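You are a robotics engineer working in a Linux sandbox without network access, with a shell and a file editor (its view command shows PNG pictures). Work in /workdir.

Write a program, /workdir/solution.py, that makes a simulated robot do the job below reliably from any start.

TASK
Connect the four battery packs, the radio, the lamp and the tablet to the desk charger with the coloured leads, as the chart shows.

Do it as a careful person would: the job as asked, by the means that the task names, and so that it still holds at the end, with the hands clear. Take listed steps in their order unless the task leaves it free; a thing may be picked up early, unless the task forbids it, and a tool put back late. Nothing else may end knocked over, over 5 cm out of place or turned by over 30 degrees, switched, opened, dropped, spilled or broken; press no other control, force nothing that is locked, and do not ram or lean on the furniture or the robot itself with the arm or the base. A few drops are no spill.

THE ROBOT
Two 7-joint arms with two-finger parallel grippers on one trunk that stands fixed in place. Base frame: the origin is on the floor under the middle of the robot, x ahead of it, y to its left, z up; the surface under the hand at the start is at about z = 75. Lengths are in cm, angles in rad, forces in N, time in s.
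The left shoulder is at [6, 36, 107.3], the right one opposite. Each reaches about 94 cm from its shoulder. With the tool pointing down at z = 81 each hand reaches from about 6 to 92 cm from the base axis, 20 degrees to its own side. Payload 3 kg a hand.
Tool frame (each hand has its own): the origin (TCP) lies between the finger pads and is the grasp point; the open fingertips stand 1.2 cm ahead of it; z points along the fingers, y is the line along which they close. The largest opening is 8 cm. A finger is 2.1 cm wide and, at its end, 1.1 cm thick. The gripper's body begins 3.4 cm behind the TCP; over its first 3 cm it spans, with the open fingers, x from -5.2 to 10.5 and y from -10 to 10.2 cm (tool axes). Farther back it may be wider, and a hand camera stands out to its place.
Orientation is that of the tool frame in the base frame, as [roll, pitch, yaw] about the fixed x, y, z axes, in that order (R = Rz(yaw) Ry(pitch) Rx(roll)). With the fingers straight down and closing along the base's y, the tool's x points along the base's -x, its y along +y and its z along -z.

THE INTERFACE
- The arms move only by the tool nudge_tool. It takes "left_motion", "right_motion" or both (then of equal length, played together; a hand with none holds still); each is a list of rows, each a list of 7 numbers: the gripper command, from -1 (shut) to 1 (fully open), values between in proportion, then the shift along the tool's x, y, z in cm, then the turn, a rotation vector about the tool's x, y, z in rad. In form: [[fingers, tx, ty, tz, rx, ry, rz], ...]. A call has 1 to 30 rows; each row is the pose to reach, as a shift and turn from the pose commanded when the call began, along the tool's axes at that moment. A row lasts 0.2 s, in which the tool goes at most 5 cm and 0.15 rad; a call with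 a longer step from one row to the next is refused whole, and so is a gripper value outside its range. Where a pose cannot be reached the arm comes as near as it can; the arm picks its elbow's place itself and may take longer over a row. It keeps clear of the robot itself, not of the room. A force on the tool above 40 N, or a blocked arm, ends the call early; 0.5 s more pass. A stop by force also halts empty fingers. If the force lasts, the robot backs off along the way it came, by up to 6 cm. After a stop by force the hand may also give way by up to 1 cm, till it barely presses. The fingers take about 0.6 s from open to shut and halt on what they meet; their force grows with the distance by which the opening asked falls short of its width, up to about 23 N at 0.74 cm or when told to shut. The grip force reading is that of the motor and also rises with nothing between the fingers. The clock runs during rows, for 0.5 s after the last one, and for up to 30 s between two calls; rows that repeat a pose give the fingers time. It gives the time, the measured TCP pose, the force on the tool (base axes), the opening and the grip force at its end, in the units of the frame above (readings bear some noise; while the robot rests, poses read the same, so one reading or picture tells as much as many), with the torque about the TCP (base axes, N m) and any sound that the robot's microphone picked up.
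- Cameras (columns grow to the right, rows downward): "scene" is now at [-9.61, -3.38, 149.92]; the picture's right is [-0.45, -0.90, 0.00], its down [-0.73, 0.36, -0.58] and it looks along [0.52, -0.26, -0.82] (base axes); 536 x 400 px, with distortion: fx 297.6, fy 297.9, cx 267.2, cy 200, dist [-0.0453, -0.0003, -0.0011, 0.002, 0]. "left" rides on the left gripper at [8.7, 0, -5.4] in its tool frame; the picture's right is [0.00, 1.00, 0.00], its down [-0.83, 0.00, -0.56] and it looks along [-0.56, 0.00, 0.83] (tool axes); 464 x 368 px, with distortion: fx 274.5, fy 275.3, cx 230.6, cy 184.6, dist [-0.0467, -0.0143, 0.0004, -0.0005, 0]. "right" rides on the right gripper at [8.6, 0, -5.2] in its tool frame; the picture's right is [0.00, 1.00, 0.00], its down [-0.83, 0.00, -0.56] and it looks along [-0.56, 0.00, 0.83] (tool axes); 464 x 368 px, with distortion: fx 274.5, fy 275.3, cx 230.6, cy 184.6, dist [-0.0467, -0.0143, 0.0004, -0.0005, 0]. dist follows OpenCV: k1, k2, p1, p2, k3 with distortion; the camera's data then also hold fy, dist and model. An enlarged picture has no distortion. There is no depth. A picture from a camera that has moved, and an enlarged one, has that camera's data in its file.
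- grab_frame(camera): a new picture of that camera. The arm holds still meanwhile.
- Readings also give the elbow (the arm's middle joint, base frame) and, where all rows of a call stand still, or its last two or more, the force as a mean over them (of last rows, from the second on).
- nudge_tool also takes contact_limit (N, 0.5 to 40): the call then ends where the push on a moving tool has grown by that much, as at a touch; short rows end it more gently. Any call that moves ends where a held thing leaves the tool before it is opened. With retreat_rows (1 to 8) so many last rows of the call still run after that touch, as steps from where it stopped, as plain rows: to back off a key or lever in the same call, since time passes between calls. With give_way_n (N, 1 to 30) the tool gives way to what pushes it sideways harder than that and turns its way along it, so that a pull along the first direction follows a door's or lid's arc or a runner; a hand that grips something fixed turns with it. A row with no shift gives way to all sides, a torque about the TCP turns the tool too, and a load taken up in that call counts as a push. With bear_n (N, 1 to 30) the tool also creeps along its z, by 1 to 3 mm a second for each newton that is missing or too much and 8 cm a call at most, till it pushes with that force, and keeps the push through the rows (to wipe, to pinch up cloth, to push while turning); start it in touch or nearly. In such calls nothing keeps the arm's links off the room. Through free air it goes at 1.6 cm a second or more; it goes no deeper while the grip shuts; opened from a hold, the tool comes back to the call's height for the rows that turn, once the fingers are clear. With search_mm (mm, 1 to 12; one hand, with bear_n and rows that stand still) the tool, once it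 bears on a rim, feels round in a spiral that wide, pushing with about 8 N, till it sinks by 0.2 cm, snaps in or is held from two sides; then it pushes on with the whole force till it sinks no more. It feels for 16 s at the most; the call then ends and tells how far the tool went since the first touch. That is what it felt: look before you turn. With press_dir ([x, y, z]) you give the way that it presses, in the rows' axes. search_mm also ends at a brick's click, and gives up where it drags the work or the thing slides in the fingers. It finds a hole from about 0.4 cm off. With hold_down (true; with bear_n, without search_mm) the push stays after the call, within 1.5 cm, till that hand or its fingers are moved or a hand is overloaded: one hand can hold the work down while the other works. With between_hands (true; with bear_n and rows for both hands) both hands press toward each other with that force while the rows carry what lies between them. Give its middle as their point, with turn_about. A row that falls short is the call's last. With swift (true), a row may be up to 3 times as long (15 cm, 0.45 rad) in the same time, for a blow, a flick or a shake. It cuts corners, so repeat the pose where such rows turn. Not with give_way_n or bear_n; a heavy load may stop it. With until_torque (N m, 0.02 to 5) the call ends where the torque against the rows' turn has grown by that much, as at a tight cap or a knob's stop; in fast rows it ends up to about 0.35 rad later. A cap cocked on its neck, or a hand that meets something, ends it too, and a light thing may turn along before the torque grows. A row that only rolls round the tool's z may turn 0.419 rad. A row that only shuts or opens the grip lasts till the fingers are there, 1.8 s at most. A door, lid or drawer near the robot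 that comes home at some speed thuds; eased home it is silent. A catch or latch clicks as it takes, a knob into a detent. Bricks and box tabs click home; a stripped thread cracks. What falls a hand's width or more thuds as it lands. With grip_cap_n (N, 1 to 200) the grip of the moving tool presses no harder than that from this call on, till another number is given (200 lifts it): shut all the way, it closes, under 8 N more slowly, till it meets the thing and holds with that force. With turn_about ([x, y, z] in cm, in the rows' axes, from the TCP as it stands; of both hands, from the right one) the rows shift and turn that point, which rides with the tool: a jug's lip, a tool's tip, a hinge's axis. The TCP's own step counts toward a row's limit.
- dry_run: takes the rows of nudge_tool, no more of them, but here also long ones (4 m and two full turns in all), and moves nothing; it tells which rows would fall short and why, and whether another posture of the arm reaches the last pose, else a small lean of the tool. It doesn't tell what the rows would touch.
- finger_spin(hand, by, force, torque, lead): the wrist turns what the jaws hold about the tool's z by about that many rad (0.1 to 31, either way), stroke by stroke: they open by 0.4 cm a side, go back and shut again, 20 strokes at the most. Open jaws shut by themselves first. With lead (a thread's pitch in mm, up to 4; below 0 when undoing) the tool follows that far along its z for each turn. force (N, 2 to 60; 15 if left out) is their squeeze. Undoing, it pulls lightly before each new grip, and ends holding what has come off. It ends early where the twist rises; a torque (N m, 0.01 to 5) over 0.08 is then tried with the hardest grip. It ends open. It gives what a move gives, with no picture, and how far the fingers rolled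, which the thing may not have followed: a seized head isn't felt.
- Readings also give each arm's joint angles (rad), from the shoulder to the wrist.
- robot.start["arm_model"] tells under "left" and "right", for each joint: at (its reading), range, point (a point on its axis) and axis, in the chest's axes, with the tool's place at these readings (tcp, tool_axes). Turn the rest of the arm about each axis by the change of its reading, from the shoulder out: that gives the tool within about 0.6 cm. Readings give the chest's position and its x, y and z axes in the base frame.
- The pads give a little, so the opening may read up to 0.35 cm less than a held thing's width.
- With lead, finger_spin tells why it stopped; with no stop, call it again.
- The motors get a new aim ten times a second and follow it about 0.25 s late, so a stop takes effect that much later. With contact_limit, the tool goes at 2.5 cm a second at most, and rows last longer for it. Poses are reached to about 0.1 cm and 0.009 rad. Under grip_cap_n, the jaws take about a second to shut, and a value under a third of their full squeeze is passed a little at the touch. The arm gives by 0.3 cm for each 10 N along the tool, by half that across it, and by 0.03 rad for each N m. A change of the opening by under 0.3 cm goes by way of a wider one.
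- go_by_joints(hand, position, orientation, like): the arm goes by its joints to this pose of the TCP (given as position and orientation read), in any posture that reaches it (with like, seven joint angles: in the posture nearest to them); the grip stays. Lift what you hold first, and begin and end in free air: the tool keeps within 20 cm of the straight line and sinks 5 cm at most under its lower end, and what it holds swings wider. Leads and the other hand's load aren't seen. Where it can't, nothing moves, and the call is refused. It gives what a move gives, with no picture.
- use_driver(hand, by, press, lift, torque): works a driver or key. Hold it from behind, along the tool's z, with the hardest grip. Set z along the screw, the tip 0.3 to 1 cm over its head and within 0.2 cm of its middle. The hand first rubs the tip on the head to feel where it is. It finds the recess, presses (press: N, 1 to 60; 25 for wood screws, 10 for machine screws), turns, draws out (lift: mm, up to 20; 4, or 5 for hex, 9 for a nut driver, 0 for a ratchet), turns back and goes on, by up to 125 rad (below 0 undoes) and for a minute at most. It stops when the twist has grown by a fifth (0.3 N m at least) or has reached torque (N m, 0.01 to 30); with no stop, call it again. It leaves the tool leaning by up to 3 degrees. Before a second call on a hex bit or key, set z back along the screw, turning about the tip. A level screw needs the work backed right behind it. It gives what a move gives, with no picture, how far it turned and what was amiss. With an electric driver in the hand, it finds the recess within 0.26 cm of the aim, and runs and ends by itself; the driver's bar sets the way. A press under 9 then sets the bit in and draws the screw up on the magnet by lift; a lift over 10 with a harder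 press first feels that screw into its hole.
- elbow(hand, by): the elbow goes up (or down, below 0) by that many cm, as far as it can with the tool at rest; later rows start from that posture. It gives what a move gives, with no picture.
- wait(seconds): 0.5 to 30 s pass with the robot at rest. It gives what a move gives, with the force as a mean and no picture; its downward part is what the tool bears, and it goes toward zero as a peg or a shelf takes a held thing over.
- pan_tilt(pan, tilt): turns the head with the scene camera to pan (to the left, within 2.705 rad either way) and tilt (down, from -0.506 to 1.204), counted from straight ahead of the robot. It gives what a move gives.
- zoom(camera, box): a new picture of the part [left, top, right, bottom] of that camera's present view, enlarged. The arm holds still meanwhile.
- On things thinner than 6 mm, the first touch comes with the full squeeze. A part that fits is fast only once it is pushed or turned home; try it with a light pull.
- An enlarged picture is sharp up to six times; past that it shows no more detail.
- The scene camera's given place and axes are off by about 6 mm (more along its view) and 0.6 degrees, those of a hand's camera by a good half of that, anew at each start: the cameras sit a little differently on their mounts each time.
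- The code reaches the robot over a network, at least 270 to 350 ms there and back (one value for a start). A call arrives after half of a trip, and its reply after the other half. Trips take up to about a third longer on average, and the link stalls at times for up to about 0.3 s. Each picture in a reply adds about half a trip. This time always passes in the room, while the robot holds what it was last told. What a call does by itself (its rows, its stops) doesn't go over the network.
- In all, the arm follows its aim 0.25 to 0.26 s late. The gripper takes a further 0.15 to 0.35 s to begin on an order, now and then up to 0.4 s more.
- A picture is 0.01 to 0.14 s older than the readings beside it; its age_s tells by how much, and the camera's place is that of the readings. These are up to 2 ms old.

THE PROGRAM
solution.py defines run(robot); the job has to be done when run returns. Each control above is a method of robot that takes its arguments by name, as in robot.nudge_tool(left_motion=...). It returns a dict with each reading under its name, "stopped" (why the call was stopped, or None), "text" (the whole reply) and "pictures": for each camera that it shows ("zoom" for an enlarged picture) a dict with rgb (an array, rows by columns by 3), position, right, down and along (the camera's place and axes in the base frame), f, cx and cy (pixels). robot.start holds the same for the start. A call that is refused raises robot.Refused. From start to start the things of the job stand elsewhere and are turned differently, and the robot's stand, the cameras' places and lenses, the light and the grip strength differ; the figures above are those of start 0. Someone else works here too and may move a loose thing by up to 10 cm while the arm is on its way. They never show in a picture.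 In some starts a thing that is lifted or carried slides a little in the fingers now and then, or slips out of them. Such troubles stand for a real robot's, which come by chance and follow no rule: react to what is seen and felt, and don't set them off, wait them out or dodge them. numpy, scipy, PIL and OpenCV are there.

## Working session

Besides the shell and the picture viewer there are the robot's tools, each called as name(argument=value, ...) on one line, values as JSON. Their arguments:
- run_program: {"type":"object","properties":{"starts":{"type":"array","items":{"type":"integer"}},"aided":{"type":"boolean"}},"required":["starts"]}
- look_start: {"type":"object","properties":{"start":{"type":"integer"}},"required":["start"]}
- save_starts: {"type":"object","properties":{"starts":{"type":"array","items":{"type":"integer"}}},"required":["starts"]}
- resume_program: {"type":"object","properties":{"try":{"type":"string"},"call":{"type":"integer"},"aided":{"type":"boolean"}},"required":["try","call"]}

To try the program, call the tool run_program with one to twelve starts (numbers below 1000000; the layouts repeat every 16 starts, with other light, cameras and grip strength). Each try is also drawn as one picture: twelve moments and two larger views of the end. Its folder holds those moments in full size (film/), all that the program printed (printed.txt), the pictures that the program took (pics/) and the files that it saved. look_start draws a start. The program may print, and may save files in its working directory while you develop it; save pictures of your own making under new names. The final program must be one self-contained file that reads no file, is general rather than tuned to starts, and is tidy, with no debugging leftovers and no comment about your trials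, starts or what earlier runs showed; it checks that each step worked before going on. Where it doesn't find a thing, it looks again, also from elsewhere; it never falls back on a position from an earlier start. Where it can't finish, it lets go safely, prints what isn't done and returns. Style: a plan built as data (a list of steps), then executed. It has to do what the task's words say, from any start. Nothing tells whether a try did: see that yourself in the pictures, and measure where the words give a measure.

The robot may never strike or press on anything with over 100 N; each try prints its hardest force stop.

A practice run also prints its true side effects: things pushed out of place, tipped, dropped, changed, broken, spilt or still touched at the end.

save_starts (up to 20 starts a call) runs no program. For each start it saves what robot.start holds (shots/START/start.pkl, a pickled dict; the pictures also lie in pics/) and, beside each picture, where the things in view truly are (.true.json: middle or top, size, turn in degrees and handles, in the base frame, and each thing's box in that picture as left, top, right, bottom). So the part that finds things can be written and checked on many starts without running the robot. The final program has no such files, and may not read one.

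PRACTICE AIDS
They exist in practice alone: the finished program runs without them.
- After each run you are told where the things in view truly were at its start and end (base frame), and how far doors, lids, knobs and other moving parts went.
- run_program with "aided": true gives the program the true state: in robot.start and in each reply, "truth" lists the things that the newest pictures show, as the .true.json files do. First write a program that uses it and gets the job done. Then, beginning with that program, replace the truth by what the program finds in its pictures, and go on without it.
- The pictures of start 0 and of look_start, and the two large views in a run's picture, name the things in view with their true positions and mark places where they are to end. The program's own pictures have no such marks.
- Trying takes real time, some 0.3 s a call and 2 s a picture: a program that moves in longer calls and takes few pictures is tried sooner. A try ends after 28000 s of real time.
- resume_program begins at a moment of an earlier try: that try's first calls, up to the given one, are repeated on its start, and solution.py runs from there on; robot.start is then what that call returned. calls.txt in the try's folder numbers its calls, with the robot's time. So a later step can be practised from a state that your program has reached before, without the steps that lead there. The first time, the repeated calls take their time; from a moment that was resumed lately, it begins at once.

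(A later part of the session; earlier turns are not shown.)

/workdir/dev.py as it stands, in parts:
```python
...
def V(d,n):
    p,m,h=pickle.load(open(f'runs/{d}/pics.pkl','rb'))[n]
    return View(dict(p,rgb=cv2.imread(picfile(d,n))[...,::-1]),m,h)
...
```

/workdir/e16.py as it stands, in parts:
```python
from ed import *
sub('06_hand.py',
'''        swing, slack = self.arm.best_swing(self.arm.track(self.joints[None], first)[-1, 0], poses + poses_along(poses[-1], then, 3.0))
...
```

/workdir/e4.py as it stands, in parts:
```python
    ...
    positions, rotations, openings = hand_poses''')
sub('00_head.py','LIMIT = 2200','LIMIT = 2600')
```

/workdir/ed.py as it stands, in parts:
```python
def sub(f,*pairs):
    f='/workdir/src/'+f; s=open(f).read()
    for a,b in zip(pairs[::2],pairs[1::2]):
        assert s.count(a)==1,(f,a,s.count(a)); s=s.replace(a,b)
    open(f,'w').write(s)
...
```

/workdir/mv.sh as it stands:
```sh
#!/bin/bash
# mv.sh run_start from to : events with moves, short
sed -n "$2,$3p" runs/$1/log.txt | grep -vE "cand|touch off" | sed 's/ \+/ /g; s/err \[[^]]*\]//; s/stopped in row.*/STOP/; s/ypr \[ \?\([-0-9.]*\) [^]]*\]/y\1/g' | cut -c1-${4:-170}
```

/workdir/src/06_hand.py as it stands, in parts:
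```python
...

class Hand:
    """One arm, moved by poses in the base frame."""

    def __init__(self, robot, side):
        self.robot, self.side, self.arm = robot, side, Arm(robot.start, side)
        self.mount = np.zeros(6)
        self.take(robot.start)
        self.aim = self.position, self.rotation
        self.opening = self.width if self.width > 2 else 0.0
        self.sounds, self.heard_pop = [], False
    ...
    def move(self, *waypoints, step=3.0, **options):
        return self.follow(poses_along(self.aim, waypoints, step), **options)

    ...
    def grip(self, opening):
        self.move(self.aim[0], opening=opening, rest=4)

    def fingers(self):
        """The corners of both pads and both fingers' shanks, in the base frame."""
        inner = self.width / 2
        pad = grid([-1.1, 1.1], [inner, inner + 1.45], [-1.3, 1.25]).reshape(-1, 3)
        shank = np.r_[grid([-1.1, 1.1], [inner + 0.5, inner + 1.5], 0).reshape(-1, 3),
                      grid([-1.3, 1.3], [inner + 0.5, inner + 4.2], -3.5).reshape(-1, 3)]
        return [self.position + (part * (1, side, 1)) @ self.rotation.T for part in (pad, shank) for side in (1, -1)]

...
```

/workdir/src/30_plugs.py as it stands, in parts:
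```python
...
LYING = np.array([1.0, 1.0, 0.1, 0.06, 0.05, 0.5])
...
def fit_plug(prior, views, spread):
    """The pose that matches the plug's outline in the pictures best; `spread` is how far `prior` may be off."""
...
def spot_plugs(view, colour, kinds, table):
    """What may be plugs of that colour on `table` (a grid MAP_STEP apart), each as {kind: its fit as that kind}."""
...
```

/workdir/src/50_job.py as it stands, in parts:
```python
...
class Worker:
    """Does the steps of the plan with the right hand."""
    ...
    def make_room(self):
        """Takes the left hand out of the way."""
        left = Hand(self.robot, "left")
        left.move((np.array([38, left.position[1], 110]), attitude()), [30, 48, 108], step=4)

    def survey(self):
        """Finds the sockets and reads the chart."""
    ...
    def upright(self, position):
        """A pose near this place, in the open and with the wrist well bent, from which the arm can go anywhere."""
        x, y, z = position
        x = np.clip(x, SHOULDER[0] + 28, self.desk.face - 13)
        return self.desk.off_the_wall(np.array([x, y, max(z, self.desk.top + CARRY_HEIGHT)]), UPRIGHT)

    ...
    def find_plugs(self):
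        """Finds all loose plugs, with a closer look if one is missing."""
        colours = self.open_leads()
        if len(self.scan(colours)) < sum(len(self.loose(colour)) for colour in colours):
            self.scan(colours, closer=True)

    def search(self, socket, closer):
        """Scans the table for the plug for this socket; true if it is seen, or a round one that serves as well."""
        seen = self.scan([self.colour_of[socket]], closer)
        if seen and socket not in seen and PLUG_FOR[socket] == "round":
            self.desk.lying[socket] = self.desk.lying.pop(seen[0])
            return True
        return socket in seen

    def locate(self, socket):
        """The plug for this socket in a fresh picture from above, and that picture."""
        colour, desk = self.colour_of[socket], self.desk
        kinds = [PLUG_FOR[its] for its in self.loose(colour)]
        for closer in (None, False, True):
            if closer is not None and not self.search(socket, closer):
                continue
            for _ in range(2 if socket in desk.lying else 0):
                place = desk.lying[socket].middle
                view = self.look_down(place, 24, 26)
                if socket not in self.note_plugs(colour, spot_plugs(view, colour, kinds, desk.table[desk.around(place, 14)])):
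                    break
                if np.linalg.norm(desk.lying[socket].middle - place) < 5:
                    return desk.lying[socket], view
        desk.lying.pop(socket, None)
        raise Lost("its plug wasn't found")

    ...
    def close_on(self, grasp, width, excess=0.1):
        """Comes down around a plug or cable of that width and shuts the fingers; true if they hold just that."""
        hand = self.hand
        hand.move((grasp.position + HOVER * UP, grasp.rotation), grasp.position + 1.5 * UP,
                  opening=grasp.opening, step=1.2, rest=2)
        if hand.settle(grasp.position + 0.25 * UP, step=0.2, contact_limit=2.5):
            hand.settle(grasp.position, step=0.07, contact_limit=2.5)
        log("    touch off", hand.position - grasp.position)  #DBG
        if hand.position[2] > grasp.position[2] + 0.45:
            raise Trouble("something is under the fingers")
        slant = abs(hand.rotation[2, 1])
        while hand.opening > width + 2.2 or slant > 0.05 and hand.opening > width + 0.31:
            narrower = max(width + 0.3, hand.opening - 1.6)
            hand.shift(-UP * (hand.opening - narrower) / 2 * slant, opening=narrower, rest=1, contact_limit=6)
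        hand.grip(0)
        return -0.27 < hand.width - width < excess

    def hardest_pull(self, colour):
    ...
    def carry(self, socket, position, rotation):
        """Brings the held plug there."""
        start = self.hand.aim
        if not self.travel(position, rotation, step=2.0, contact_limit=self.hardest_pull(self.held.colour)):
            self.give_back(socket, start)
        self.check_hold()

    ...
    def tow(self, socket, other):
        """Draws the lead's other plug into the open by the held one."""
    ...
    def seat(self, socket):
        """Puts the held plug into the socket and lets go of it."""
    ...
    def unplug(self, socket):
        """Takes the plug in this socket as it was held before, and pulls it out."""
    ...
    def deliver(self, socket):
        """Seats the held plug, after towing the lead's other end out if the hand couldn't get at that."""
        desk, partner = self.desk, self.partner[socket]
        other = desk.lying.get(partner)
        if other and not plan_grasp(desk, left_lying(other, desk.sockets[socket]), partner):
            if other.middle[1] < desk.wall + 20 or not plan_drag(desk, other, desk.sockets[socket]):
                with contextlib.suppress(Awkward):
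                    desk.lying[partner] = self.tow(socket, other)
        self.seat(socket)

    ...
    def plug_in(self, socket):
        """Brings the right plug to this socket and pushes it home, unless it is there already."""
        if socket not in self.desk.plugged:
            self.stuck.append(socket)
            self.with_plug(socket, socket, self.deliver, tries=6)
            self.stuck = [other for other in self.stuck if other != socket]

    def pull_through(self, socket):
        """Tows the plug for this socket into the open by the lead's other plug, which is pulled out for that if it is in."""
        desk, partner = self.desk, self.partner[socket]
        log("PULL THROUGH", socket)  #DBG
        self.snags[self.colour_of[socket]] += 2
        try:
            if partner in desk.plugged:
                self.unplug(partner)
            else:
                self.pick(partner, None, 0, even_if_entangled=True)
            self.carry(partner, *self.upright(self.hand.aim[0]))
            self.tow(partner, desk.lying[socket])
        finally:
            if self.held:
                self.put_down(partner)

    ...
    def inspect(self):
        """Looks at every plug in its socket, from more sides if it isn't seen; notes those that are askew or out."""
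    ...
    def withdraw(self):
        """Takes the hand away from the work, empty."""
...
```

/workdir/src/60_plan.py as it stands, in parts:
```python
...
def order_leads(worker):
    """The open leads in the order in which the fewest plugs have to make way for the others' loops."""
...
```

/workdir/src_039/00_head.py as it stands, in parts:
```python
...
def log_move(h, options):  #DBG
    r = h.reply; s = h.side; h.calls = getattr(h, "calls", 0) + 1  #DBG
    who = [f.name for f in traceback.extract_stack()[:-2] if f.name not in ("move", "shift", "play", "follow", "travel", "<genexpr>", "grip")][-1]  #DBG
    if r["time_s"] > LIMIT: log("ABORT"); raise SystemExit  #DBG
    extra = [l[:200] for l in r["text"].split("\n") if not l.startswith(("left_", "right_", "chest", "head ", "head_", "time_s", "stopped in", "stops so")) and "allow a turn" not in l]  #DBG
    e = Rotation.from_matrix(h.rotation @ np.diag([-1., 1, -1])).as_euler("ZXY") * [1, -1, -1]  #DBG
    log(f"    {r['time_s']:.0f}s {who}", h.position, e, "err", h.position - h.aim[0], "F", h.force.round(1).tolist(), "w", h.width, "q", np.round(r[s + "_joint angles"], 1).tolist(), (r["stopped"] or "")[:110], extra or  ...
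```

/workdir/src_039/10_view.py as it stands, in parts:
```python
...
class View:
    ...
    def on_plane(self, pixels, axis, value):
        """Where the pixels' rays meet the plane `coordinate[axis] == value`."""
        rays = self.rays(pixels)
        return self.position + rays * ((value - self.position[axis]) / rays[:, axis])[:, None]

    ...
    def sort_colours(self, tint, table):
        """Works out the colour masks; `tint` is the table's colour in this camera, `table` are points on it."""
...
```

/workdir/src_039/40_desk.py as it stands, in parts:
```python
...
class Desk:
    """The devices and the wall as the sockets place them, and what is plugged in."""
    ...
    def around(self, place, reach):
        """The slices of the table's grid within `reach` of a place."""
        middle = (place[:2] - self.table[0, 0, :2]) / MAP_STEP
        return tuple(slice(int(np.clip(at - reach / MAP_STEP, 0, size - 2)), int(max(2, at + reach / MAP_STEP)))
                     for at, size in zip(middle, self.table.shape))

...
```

```bash
cd /workdir && cat > t50.py <<'EOF'
from dev import *
import os
from multiprocessing import Pool
def log(*a): pass
orig=fit_lying; hits=[]
def fit_lying(guess,view):
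    p=orig(guess,view); f=fit_plug(guess,[view],LYING)
    if p.match>f.match+1e-6 and p.match>0.62: hits.append((guess.colour,guess.kind,round(float(f.match),2),round(float(p.match),2),p.front.round(1).tolist()))
    return p
def do(d):
    desk=Desk(pickle.load(open(f'runs/{d}/desk.pkl','rb'))[1]); tint=pickle.load(open(f'runs/{d}/tint.pkl','rb'))
    txt=open(f'runs/{d}/log.txt').read().split('\n'); out=[]
    for i,l in enumerate(txt):
        m=re.search(r'PIC (\d+) look',l)
        if not m: continue
        cols=set()
        for k in txt[i+1:i+40]:
            if 'cand' not in k: break
            cols|=set(re.findall(r'(green|orange|purple) (?:flat|small)',k))
        if not cols: continue
        v=V(d,int(m[1])); v.sort_colours(tint,desk.table[::5,::5])
        place=v.on_plane([v.centre],2,desk.top)[0]
        for c in cols:
            hits.clear(); spot_plugs(v,c,['flat','small'],desk.table[:,desk.around(place,21)[1]])
            out+=[(d[-3:],int(m[1]),*h) for h in hits]
    return out
if __name__=='__main__':
    with Pool(os.cpu_count()) as P:
        for o in P.map(do,sys.argv[1:]):
            for h in o: print(*h)
EOF
nproc; time python t50.py $(ls runs | grep "^040_") > t50.out; wc -l t50.out; awk '$6>0.66' t50.out | grep -v "^351" ; grep "^351" t50.out | awk '$6>0.66' | head -30
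```

```text
2
0 t50.out
real	5m19.800s
user	7m50.320s
sys	0m8.320s
```

```bash
cd /workdir && sed -i 's/^def do(d):/import dev; dev.fit_lying=fit_lying; dev.log=log\ndef do(d):/' t50.py && time python t50.py 040_start351 040_start367 040_start345 040_start337 > t50.out; wc -l t50.out; awk '$6>0.66' t50.out | grep -v "^351" ; grep "^351" t50.out | awk '$6>0.66' | head -40
```

```text
82 t50.out
345 32 orange flat 0.68 0.72 [49.1, -52.7, 75.5]
351 94 green flat 0.65 0.74 [51.1, -21.7, 75.3]
351 99 green flat 0.65 0.76 [46.0, -17.7, 75.3]
351 100 green flat 0.66 0.75 [46.0, -17.8, 75.4]
351 111 green flat 0.64 0.75 [40.9, -21.3, 75.3]
351 113 green flat 0.63 0.74 [40.7, -21.2, 75.4]
351 120 green flat 0.62 0.75 [40.8, -21.2, 75.3]
351 121 green flat 0.63 0.74 [40.8, -21.5, 75.3]
351 127 green flat 0.63 0.75 [41.4, -22.4, 75.4]
351 130 green flat 0.62 0.74 [41.6, -22.8, 75.3]
351 131 green flat 0.64 0.76 [41.5, -22.4, 75.3]
351 139 green flat 0.63 0.75 [41.4, -22.5, 75.4]
351 142 green flat 0.61 0.73 [41.6, -22.8, 75.3]
351 143 green flat 0.64 0.76 [41.5, -22.4, 75.3]
351 151 green flat 0.62 0.74 [41.4, -22.5, 75.4]
351 154 green flat 0.61 0.73 [41.6, -22.8, 75.3]
351 155 green flat 0.64 0.76 [41.5, -22.4, 75.3]
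351 163 green flat 0.64 0.75 [41.4, -22.4, 75.4]
351 166 green flat 0.62 0.74 [41.6, -22.8, 75.3]
351 167 green flat 0.64 0.76 [41.5, -22.4, 75.3]
351 179 green flat 0.63 0.75 [41.4, -22.4, 75.4]
351 182 green flat 0.62 0.74 [41.5, -22.8, 75.3]
351 183 green flat 0.64 0.76 [41.5, -22.4, 75.3]
351 190 green flat 0.63 0.74 [41.4, -22.5, 75.4]
351 193 green flat 0.62 0.74 [41.6, -22.8, 75.3]
351 194 green flat 0.64 0.76 [41.5, -22.4, 75.3]
351 201 green flat 0.63 0.74 [41.4, -22.5, 75.4]
351 204 green flat 0.62 0.73 [41.5, -22.8, 75.3]
351 205 green flat 0.64 0.76 [41.5, -22.4, 75.3]
351 213 green flat 0.64 0.74 [41.4, -22.5, 75.4]
351 216 green flat 0.62 0.74 [41.6, -22.8, 75.3]
351 217 green flat 0.64 0.76 [41.5, -22.4, 75.3]
351 225 green flat 0.63 0.75 [41.6, -22.7, 75.4]
351 228 green flat 0.63 0.75 [41.7, -23.1, 75.3]
351 229 green flat 0.64 0.76 [41.6, -22.7, 75.3]
351 237 green flat 0.64 0.74 [41.5, -22.7, 75.4]
351 240 green flat 0.63 0.74 [41.7, -23.1, 75.3]
351 241 green flat 0.64 0.76 [41.6, -22.6, 75.3]
351 253 green flat 0.63 0.75 [41.5, -22.7, 75.4]
351 256 green flat 0.63 0.74 [41.7, -23.0, 75.3]
351 257 green flat 0.64 0.76 [41.6, -22.6, 75.3]
real	4m13.909s
user	6m34.607s
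sys	0m4.803s
```

```bash
cd /workdir && ./mv.sh 040_start344 1222 1246 190 | sed 's/ q \[[^]]*\]//'; ./mv.sh 040_start336 598 622 190 | sed 's/ q \[[^]]*\]//'; grep -n PIC runs/040_start345/log.txt | awk -F: '$1>850 && $1<890'
```

```text
 found {'port A': orange flat [ 51.27 -22.5 75.48] y0.09 m0.95}
 grasp orange flat [ 51.27 -22.5 75.48] y0.09 m0.95 ([0.0, 0.35, 0.0, 1.85, 0.0, 1.2, 0.0], 0.16)
 1411s reach [ 49.45 -22.62 80.91] [0.09 0. 0.35]  F [-0.2, 0.2, -0.5] w 2.78 
 PIC 96 look
 second look orange flat [ 51.27 -22.48 75.42] y0.09 m0.95 orange flat [ 51.28 -22.48 75.41] y0.09 m0.95
 grasp orange flat [ 51.27 -22.48 75.42] y0.09 m0.95 ([0.0, 0.35, 0.0, 1.85, 0.0, 1.2, 0.0], 0.18)
 1414s close_on [ 49.4 -22.56 78.16] [0.09 0. 0.35]  F [-0.3, 0.2, 0.4] w 2.78 
 1417s settle [ 49.52 -22.71 76.75] [0.09 0. 0.35]  F [0.8, -0.3, 0.6] w 2.79 
 1418s settle [ 49.51 -22.7 76.7 ] [0.09 0. 0.35]  F [0.2, 0.1, 1.1] w 2.79 STOP
 1419s close_on [ 49.52 -22.88 77.08] [ 0.09 -0. 0.36]  F [0.3, -0.8, 1.6] w 0.02 STOP
 1422s pick [ 49.52 -22.87 77.08] [ 0.09 -0. 0.36]  F [0.7, 0.1, 0.7] w 2.6 
TROUBLE the fingers don't hold it alone
STEP deliver port A orange misses 1
 1424s look_down [ 49.51 -23. 82.88] [ 0.09 -0. 0.36]  F [0.1, 0.5, 0.4] w 2.6 
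 1427s reach [ 49.52 -22.88 83.05] [ 0. 0. -0.1]  F [-0.1, -0.1, -0.2] w 7.97 
 1429s reach [ 52.4 -22.5 91.68] [ 0. 0.01 -0.25]  F [0.7, -0.1, -0.4] w 7.97 
 PIC 97 look
 found {'port A': orange flat [ 52.14 -21.97 75.48] y1.16 m0.94}
 grasp orange flat [ 52.14 -21.97 75.48] y1.16 m0.94 ([0.0, 0.35, 0.0, 1.85, 0.0, 0.55, 0.0], 1.91)
 1435s reach [ 51.24 -23.77 81. ] [1.16 0. 0.35]  F [0.4, -0.3, 0.2] w 2.09 
 found {'port 3': yellow round [47.35 1.93 75.55] y-0.26 m0.95}
 grasp yellow round [47.35 1.93 75.55] y-0.26 m0.95 ([0.6, 0.35, -0.15, 2.3, 0.0, 2.0, -0.6], 4.47)
 595s reach [45.36 1.1 81.6 ] [ 0.34 -0.15 0.36]  F [0.4, -0.2, -0.2] w 4.32 
 PIC 46 look
 second look yellow round [47.35 1.95 75.5 ] y-0.25 m0.94 yellow round [47.36 1.95 75.49] y-0.25 m0.94
 grasp yellow round [47.35 1.95 75.5 ] y-0.25 m0.94 ([0.6, 0.35, -0.15, 2.3, 0.0, 2.0, -0.6], 4.47)
 598s close_on [45.4 1.12 78.54] [ 0.35 -0.15 0.36]  F [-0.5, -0.5, -0.1] w 4.32 
 601s settle [45.55 1.21 77.42] [ 0.35 -0.16 0.35]  F [0.0, 0.5, -0.1] w 4.32 
 603s settle [45.45 1.24 77.08] [ 0.35 -0.15 0.35]  F [0.2, -1.0, 0.3] w 4.32 
 605s close_on [45.42 1.23 76.95] [ 0.35 -0.15 0.35]  F [-0.1, 0.2, -0.6] w 2.73 
 606s close_on [45.44 1.26 77.11] [ 0.35 -0.15 0.35]  F [-0.2, 0.3, 3.0] w 1.42 STOP
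 609s close_on [45.45 1.25 77.02] [ 0.35 -0.15 0.35]  F [0.5, -0.3, 0.3] w 0.01 
 611s pick [45.45 1.24 77.01] [ 0.35 -0.15 0.35]  F [0.5, -0.5, 0.9] w 2.11 
TROUBLE the fingers don't hold it alone
STEP deliver port 3 yellow misses 1
 613s look_down [45.42 1.28 82.83] [ 0.35 -0.15 0.35]  F [0.7, 0.9, 0.1] w 2.11 
 616s reach [43.37 1.24 82.94] [-0. -0. -0.1]  F [-1.0, 0.5, -0.2] w 7.94 
 619s reach [48.43 2.17 91.69] [ 0. -0. -0.24]  F [0.0, 0.0, -0.2] w 7.94 
 PIC 47 look
860:    PIC 68 look
876:    PIC 69 look
884:    PIC 70 look
```

```bash
cd /workdir && for r in 028 029 030 031 032 033 034 035 036 037 038 039 040; do echo "$r runs $(ls -d runs/${r}_start* 2>/dev/null | wc -l) stops $(cat runs/${r}_start*/log.txt 2>/dev/null | grep 'passed its limit' | awk '{print $2}' | sort | uniq -c | tr '\n' ' ')"; done; diff <(sed -n '/def close_on/,/return -0/p' runs/034_start*/solution.py | head -20) <(sed -n '/def close_on/,/return -0/p' src/50_job.py); grep -h "OVER_TABLE =\|self.top = " $(ls -d runs/034_start* | head -1)/solution.py $(ls -d runs/037_start* | head -1)/solution.py src/*.py; grep -h "DESK" runs/040_start{336,344,345}/log.txt runs/039_start3/log.txt | cut -c1-90
```

```text
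028 runs 12 stops 
029 runs 1 stops 
030 runs 2 stops 
031 runs 12 stops       1 push_in 
032 runs 12 stops       1 settle 
033 runs 12 stops 
034 runs 12 stops 
035 runs 2 stops 
036 runs 3 stops 
037 runs 12 stops       1 close_on       1 settle 
038 runs 4 stops       1 close_on       1 lower       1 settle 
039 runs 4 stops       1 close_on 
040 runs 12 stops       3 close_on       1 look_down 
4c4,5
<         hand.move((grasp.position + HOVER * UP, grasp.rotation), grasp.position + 1.5 * UP, opening=grasp.opening, step=1.2, rest=2)
---
>         hand.move((grasp.position + HOVER * UP, grasp.rotation), grasp.position + 1.5 * UP,
>                   opening=grasp.opening, step=1.2, rest=2)
16,20d16
<     def close_on(self, grasp, width, excess=0.1):
<         """Comes down around a plug or cable of that width and shuts the fingers; true if they hold just that."""
<         hand = self.hand
<         hand.move((grasp.position + HOVER * UP, grasp.rotation), grasp.position + 1.5 * UP, opening=grasp.opening, step=1.2, rest=2)
<         if hand.settle(grasp.position + 0.25 * UP, step=0.2, contact_limit=2.5):
WEAK_PATCH, FIRM_PATCH, REGRASP_COST, HOPELESS, OVER_CABLES, OVER_TABLE = 0.25, 0.42, 2.5, 9.0, 0.45, 0.1
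WEAK_PATCH, FIRM_PATCH, REGRASP_COST, HOPELESS, OVER_CABLES, OVER_TABLE = 0.25, 0.42, 2.5, 9.0, 0.45, 0.1
        self.top = height - SOCKET_HEIGHT + np.clip(TABLE + SOCKET_HEIGHT - height, -0.1, 0.1)
WEAK_PATCH, FIRM_PATCH, REGRASP_COST, HOPELESS, OVER_CABLES, OVER_TABLE = 0.25, 0.42, 2.5, 9.0, 0.45, 0.1
DESK [ 0.27  0.33 -0.03  0.    0.    0.  ] 56.44314235951304 75.0 [[ 56.44  56.44  56.45  
DESK [ 0.07  0.44  0.14  0.   -0.   -0.  ] 71.4059640137377 75.0 [[ 71.36  71.38  71.38  7
DESK [ 0.17 -0.13 -0.12  0.01 -0.    0.  ] 61.4481246259626 75.0 [[ 61.41  61.42  61.43  6
DESK [ 0.17 -0.07  0.6   0.   -0.    0.  ] 61.44627628049314 75.0 [[ 61.44  61.44  61.44  
```

```bash
cd /workdir && cat > e18.py <<'EOF'
from ed import *
sub('06_hand.py',
'''    def fingers(self):
''','''    def clasp(self):
        """Shuts the fingers slowly, so that they don't knock away what they meet, then with their full force."""
        for force in (GENTLE_GRIP, FULL_GRIP):
            self.move(self.aim[0], opening=0, rest=4, grip_cap_n=force)

    def fingers(self):
''',
'''class Hand:
''','''GENTLE_GRIP, FULL_GRIP = 7, 200


class Hand:
''')
sub('50_job.py',
'''opening=narrower, rest=1, contact_limit=6)
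        hand.grip(0)
''','''opening=narrower, rest=1,
                       contact_limit=6, grip_cap_n=GENTLE_GRIP)
        hand.clasp()
''',
'''            hand.grip(0)
            if abs(hand.width - held.width)''','''            hand.clasp()
            if abs(hand.width - held.width)''')
sub('00_head.py','''"w", h.width, "q",''','''"w", h.width, r[s + "_grasp_force"], "q",''')
EOF
python e18.py; cat > xp8.py <<'EOF'
def run(robot):
    w = Worker(robot); w.make_room(); w.survey(); w.find_plugs()
    w.order = order_leads(w)
    for s in ("port A", "lamp", "port 1"):
        w.plug_in(s)
    w.stuck = ["port 1" if "pack 2" in w.desk.plugged else "pack 2"]
    log("=========== set up")
    try: w.unplug("port A"); w.carry("port A", *w.upright(w.hand.aim[0])); w.seat("port A")
    except Trouble as t: log("TROUBLE", t)
    w.inspect(); print(list(w.desk.plugged), w.askew); w.withdraw()
EOF
python build.py xp8.py
```

```text
2139 lines
```

run_program(starts=[5])

```text
start 5: the program crashed; ended at 327 s after 132 calls; force stops 0; side effects: cs orange lead a is still touched; picture: runs/041_start5/film.png
truly, at the start (base frame, cm): yellow charging lead middle [33.9, -7.7, 75.2]; yellow barrel plug middle [46.2, -8.1, 75.6], turned -106.0 degrees; yellow barrel plug middle [45.0, -13.0, 75.6], turned -99.0 degrees; black charging lead middle [47.1, -8.5, 75.2]; black barrel plug middle [58.5, -3.6, 75.5], turned -78.0 degrees; black barrel plug middle [59.4, -8.3, 75.5], turned -78.0 degrees; red charging lead middle [45.7, -16.5, 75.2]; red barrel plug middle [57.7, -13.8, 75.5], turned -89.0 degrees; red barrel plug middle [57.8, -18.6, 75.5], turned -89.0 degrees; blue charging lead middle [40.7, -25.0, 75.2]; blue barrel plug middle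 [52.4, -28.8, 75.5], turned -120.0 degrees; blue barrel plug middle [50.0, -33.0, 75.5], turned -120.0 degrees; green charging lead middle [41.6, -48.5, 75.2]; green flat plug middle [52.2, -42.2, 75.4], turned -70.0 degrees; green small plug middle [53.7, -46.7, 75.4], turned -70.0 degrees; orange charging lead middle [46.1, -56.1, 75.2]
truly, at the end (base frame, cm): yellow charging lead middle [35.4, -10.9, 75.4]; yellow barrel plug middle [48.7, -10.5, 75.6], turned -81.0 degrees; yellow barrel plug middle [45.6, -14.2, 75.6], turned -91.0 degrees; black charging lead middle [48.3, -13.5, 76.1]; black barrel plug middle [60.3, -19.5, 78.6], turned -90.0 degrees; black barrel plug middle [58.4, -8.4, 75.5], turned -73.0 degrees; red charging lead middle [45.8, -17.1, 75.2]; red barrel plug middle [57.8, -13.8, 75.5], turned -84.0 degrees; red barrel plug middle [57.8, -18.6, 75.5], turned -89.0 degrees; blue charging lead middle [40.7, -25.0, 75.2]; blue barrel plug middle [52.4, -28.8, 75.5], turned -120.0 degrees; blue barrel plug middle [50.0, -33.0, 75.5], turned -120.0 degrees; orange charging lead middle [50.2, -44.2, 76.8]; orange flat plug middle [60.3, -32.1, 78.7], turned -90.0 degrees; purple charging lead middle [44.4, -71.1, 75.2]; purple flat plug middle [54.9, -65.4, 75.4], turned -65.0 degrees
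Traceback (most recent call last):
  File "solution.py", line 2137, in run
    try: w.unplug("port A"); w.carry("port A", *w.upright(w.hand.aim[0])); w.seat("port A")
                                                                           ~~~~~~^^^^^^^^^^
  File "solution.py", line 1847, in seat
    del desk.lying[socket]
        ~~~~~~~~~~^^^^^^^^
KeyError: 'port A'
```

```bash
cd /workdir; grep -E "clasp|close_on|unplug|^[A-Z]" runs/041_start5/log.txt | sed 's/ \+/ /g; s/ q \[[^]]*\]//; s/stopped in row.*/STOP/' | cut -c1-150 | tail -42
```

```text
DESK [-0.06 -0.27 -0.52 -0. -0.01 -0. ] 61.52656745867189 75.0 [[ 61.49 61.49 61.48 61.49 61.53 61.53 61.53 61.53 61.53 61.52 61.53 61.57 61.55 61.55]
CHART {'red': ('port 4', 'pack 3'), 'orange': ('port A', 'lamp'), 'yellow': ('port 3', 'pack 4'), 'green': ('port C', 'tablet'), 'blue': ('port 2', 'p
TINT [102.6 104.57 99.02]
ORDER ('red', 'yellow', 'black', 'blue', 'orange', 'purple', 'green') 17.1 {('red', 'black'): 0.3, ('yellow', 'black'): 0.8, ('yellow', 'orange'): 0.4
STEP deliver port A orange misses 0
 125s close_on [ 56.75 -51.44 78.2 ] [ 0.2 -0. 0.35] err [-0.01 0.11 0.11] F [-0.1, 0.0, 0.1] w 2.85 0.1 
 132s clasp [ 56.76 -51.6 76.5 ] [0.21 0. 0.35] err [ 0. -0.05 -0.09] F [-0.1, 0.3, -0.5] w 1.57 6.4 
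 134s clasp [ 56.76 -51.6 76.5 ] [0.21 0. 0.35] err [ 0. -0.05 -0.09] F [-0.5, 0.2, -0.5] w 1.49 27.6 
DONE port A
STEP deliver lamp orange misses 0
 184s close_on [ 57.46 -55.45 78.19] [-0.22 0. 0.55] err [ 0.02 -0.14 0.02] F [0.0, 1.3, 0.2] w 3.11 0.0 
 192s clasp [ 57.45 -55.21 76.63] [-0.23 -0. 0.55] err [ 0.01 0.1 -0.04] F [0.6, 0.1, 0.0] w 1.25 5.6 
 194s clasp [ 57.45 -55.2 76.64] [-0.23 -0. 0.55] err [ 0.01 0.11 -0.03] F [0.1, 0.6, 0.3] w 1.18 25.3 
DONE lamp
STEP deliver port 1 black misses 0
 240s close_on [57.98 -3.76 78.14] [ 0.18 -0. 0.48] err [ 0.02 0.08 -0.01] F [0.1, -0.6, 0.4] w 2.38 0.0 
 248s clasp [57.91 -3.76 76.73] [0.17 0. 0.48] err [-0.05 0.08 0.08] F [-0.4, 0.1, -0.3] w 1.06 7.1 
 249s clasp [57.91 -3.76 76.73] [0.17 0. 0.48] err [-0.05 0.08 0.08] F [0.1, 0.4, -0.2] w 1.01 25.2 
DONE port 1
 282s unplug [ 58.82 -19.35 82.77] [-0. -0. 0.44] err [-0.01 0.13 -0.23] F [0.7, 0.2, 0.2] w 1.39 0.0 
 296s clasp [ 59.62 -32.12 79.8 ] [-0. -0. 0.33] err [ 0.09 -0.02 0.14] F [0.1, 1.2, -0.4] w 1.57 5.0 
 298s clasp [ 59.61 -32.12 79.79] [-0.01 -0. 0.34] err [ 0.08 -0.02 0.13] F [0.9, 0.0, 0.0] w 1.48 26.7 
 301s unplug [ 57.14 -32.11 79.84] [-0.01 -0. 0.34] err [ 0.11 -0.01 0.18] F [0.0, 0.2, 0.9] w 1.48 27.1 ['heard: pop']
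```

```bash
cd /workdir && cat > e19.py <<'EOF'
from ed import *
sub('50_job.py',
'''                del desk.lying[socket]
''','''                desk.lying.pop(socket, None)
''',
'''        desk, partner = self.desk, self.partner[socket]
        log("PULL THROUGH", socket)  #DBG
''','''        plug, partner = self.desk.lying[socket], self.partner[socket]
        log("PULL THROUGH", socket)  #DBG
''',
'''            if partner in desk.plugged:
                self.unplug(partner)''','''            if partner in self.desk.plugged:
                self.unplug(partner)''',
'''            self.tow(partner, desk.lying[socket])
''','''            self.tow(partner, plug)
''')
EOF
python e19.py; python build.py; rm -rf src_042; cp -r src src_042
```

```text
2127 lines
```

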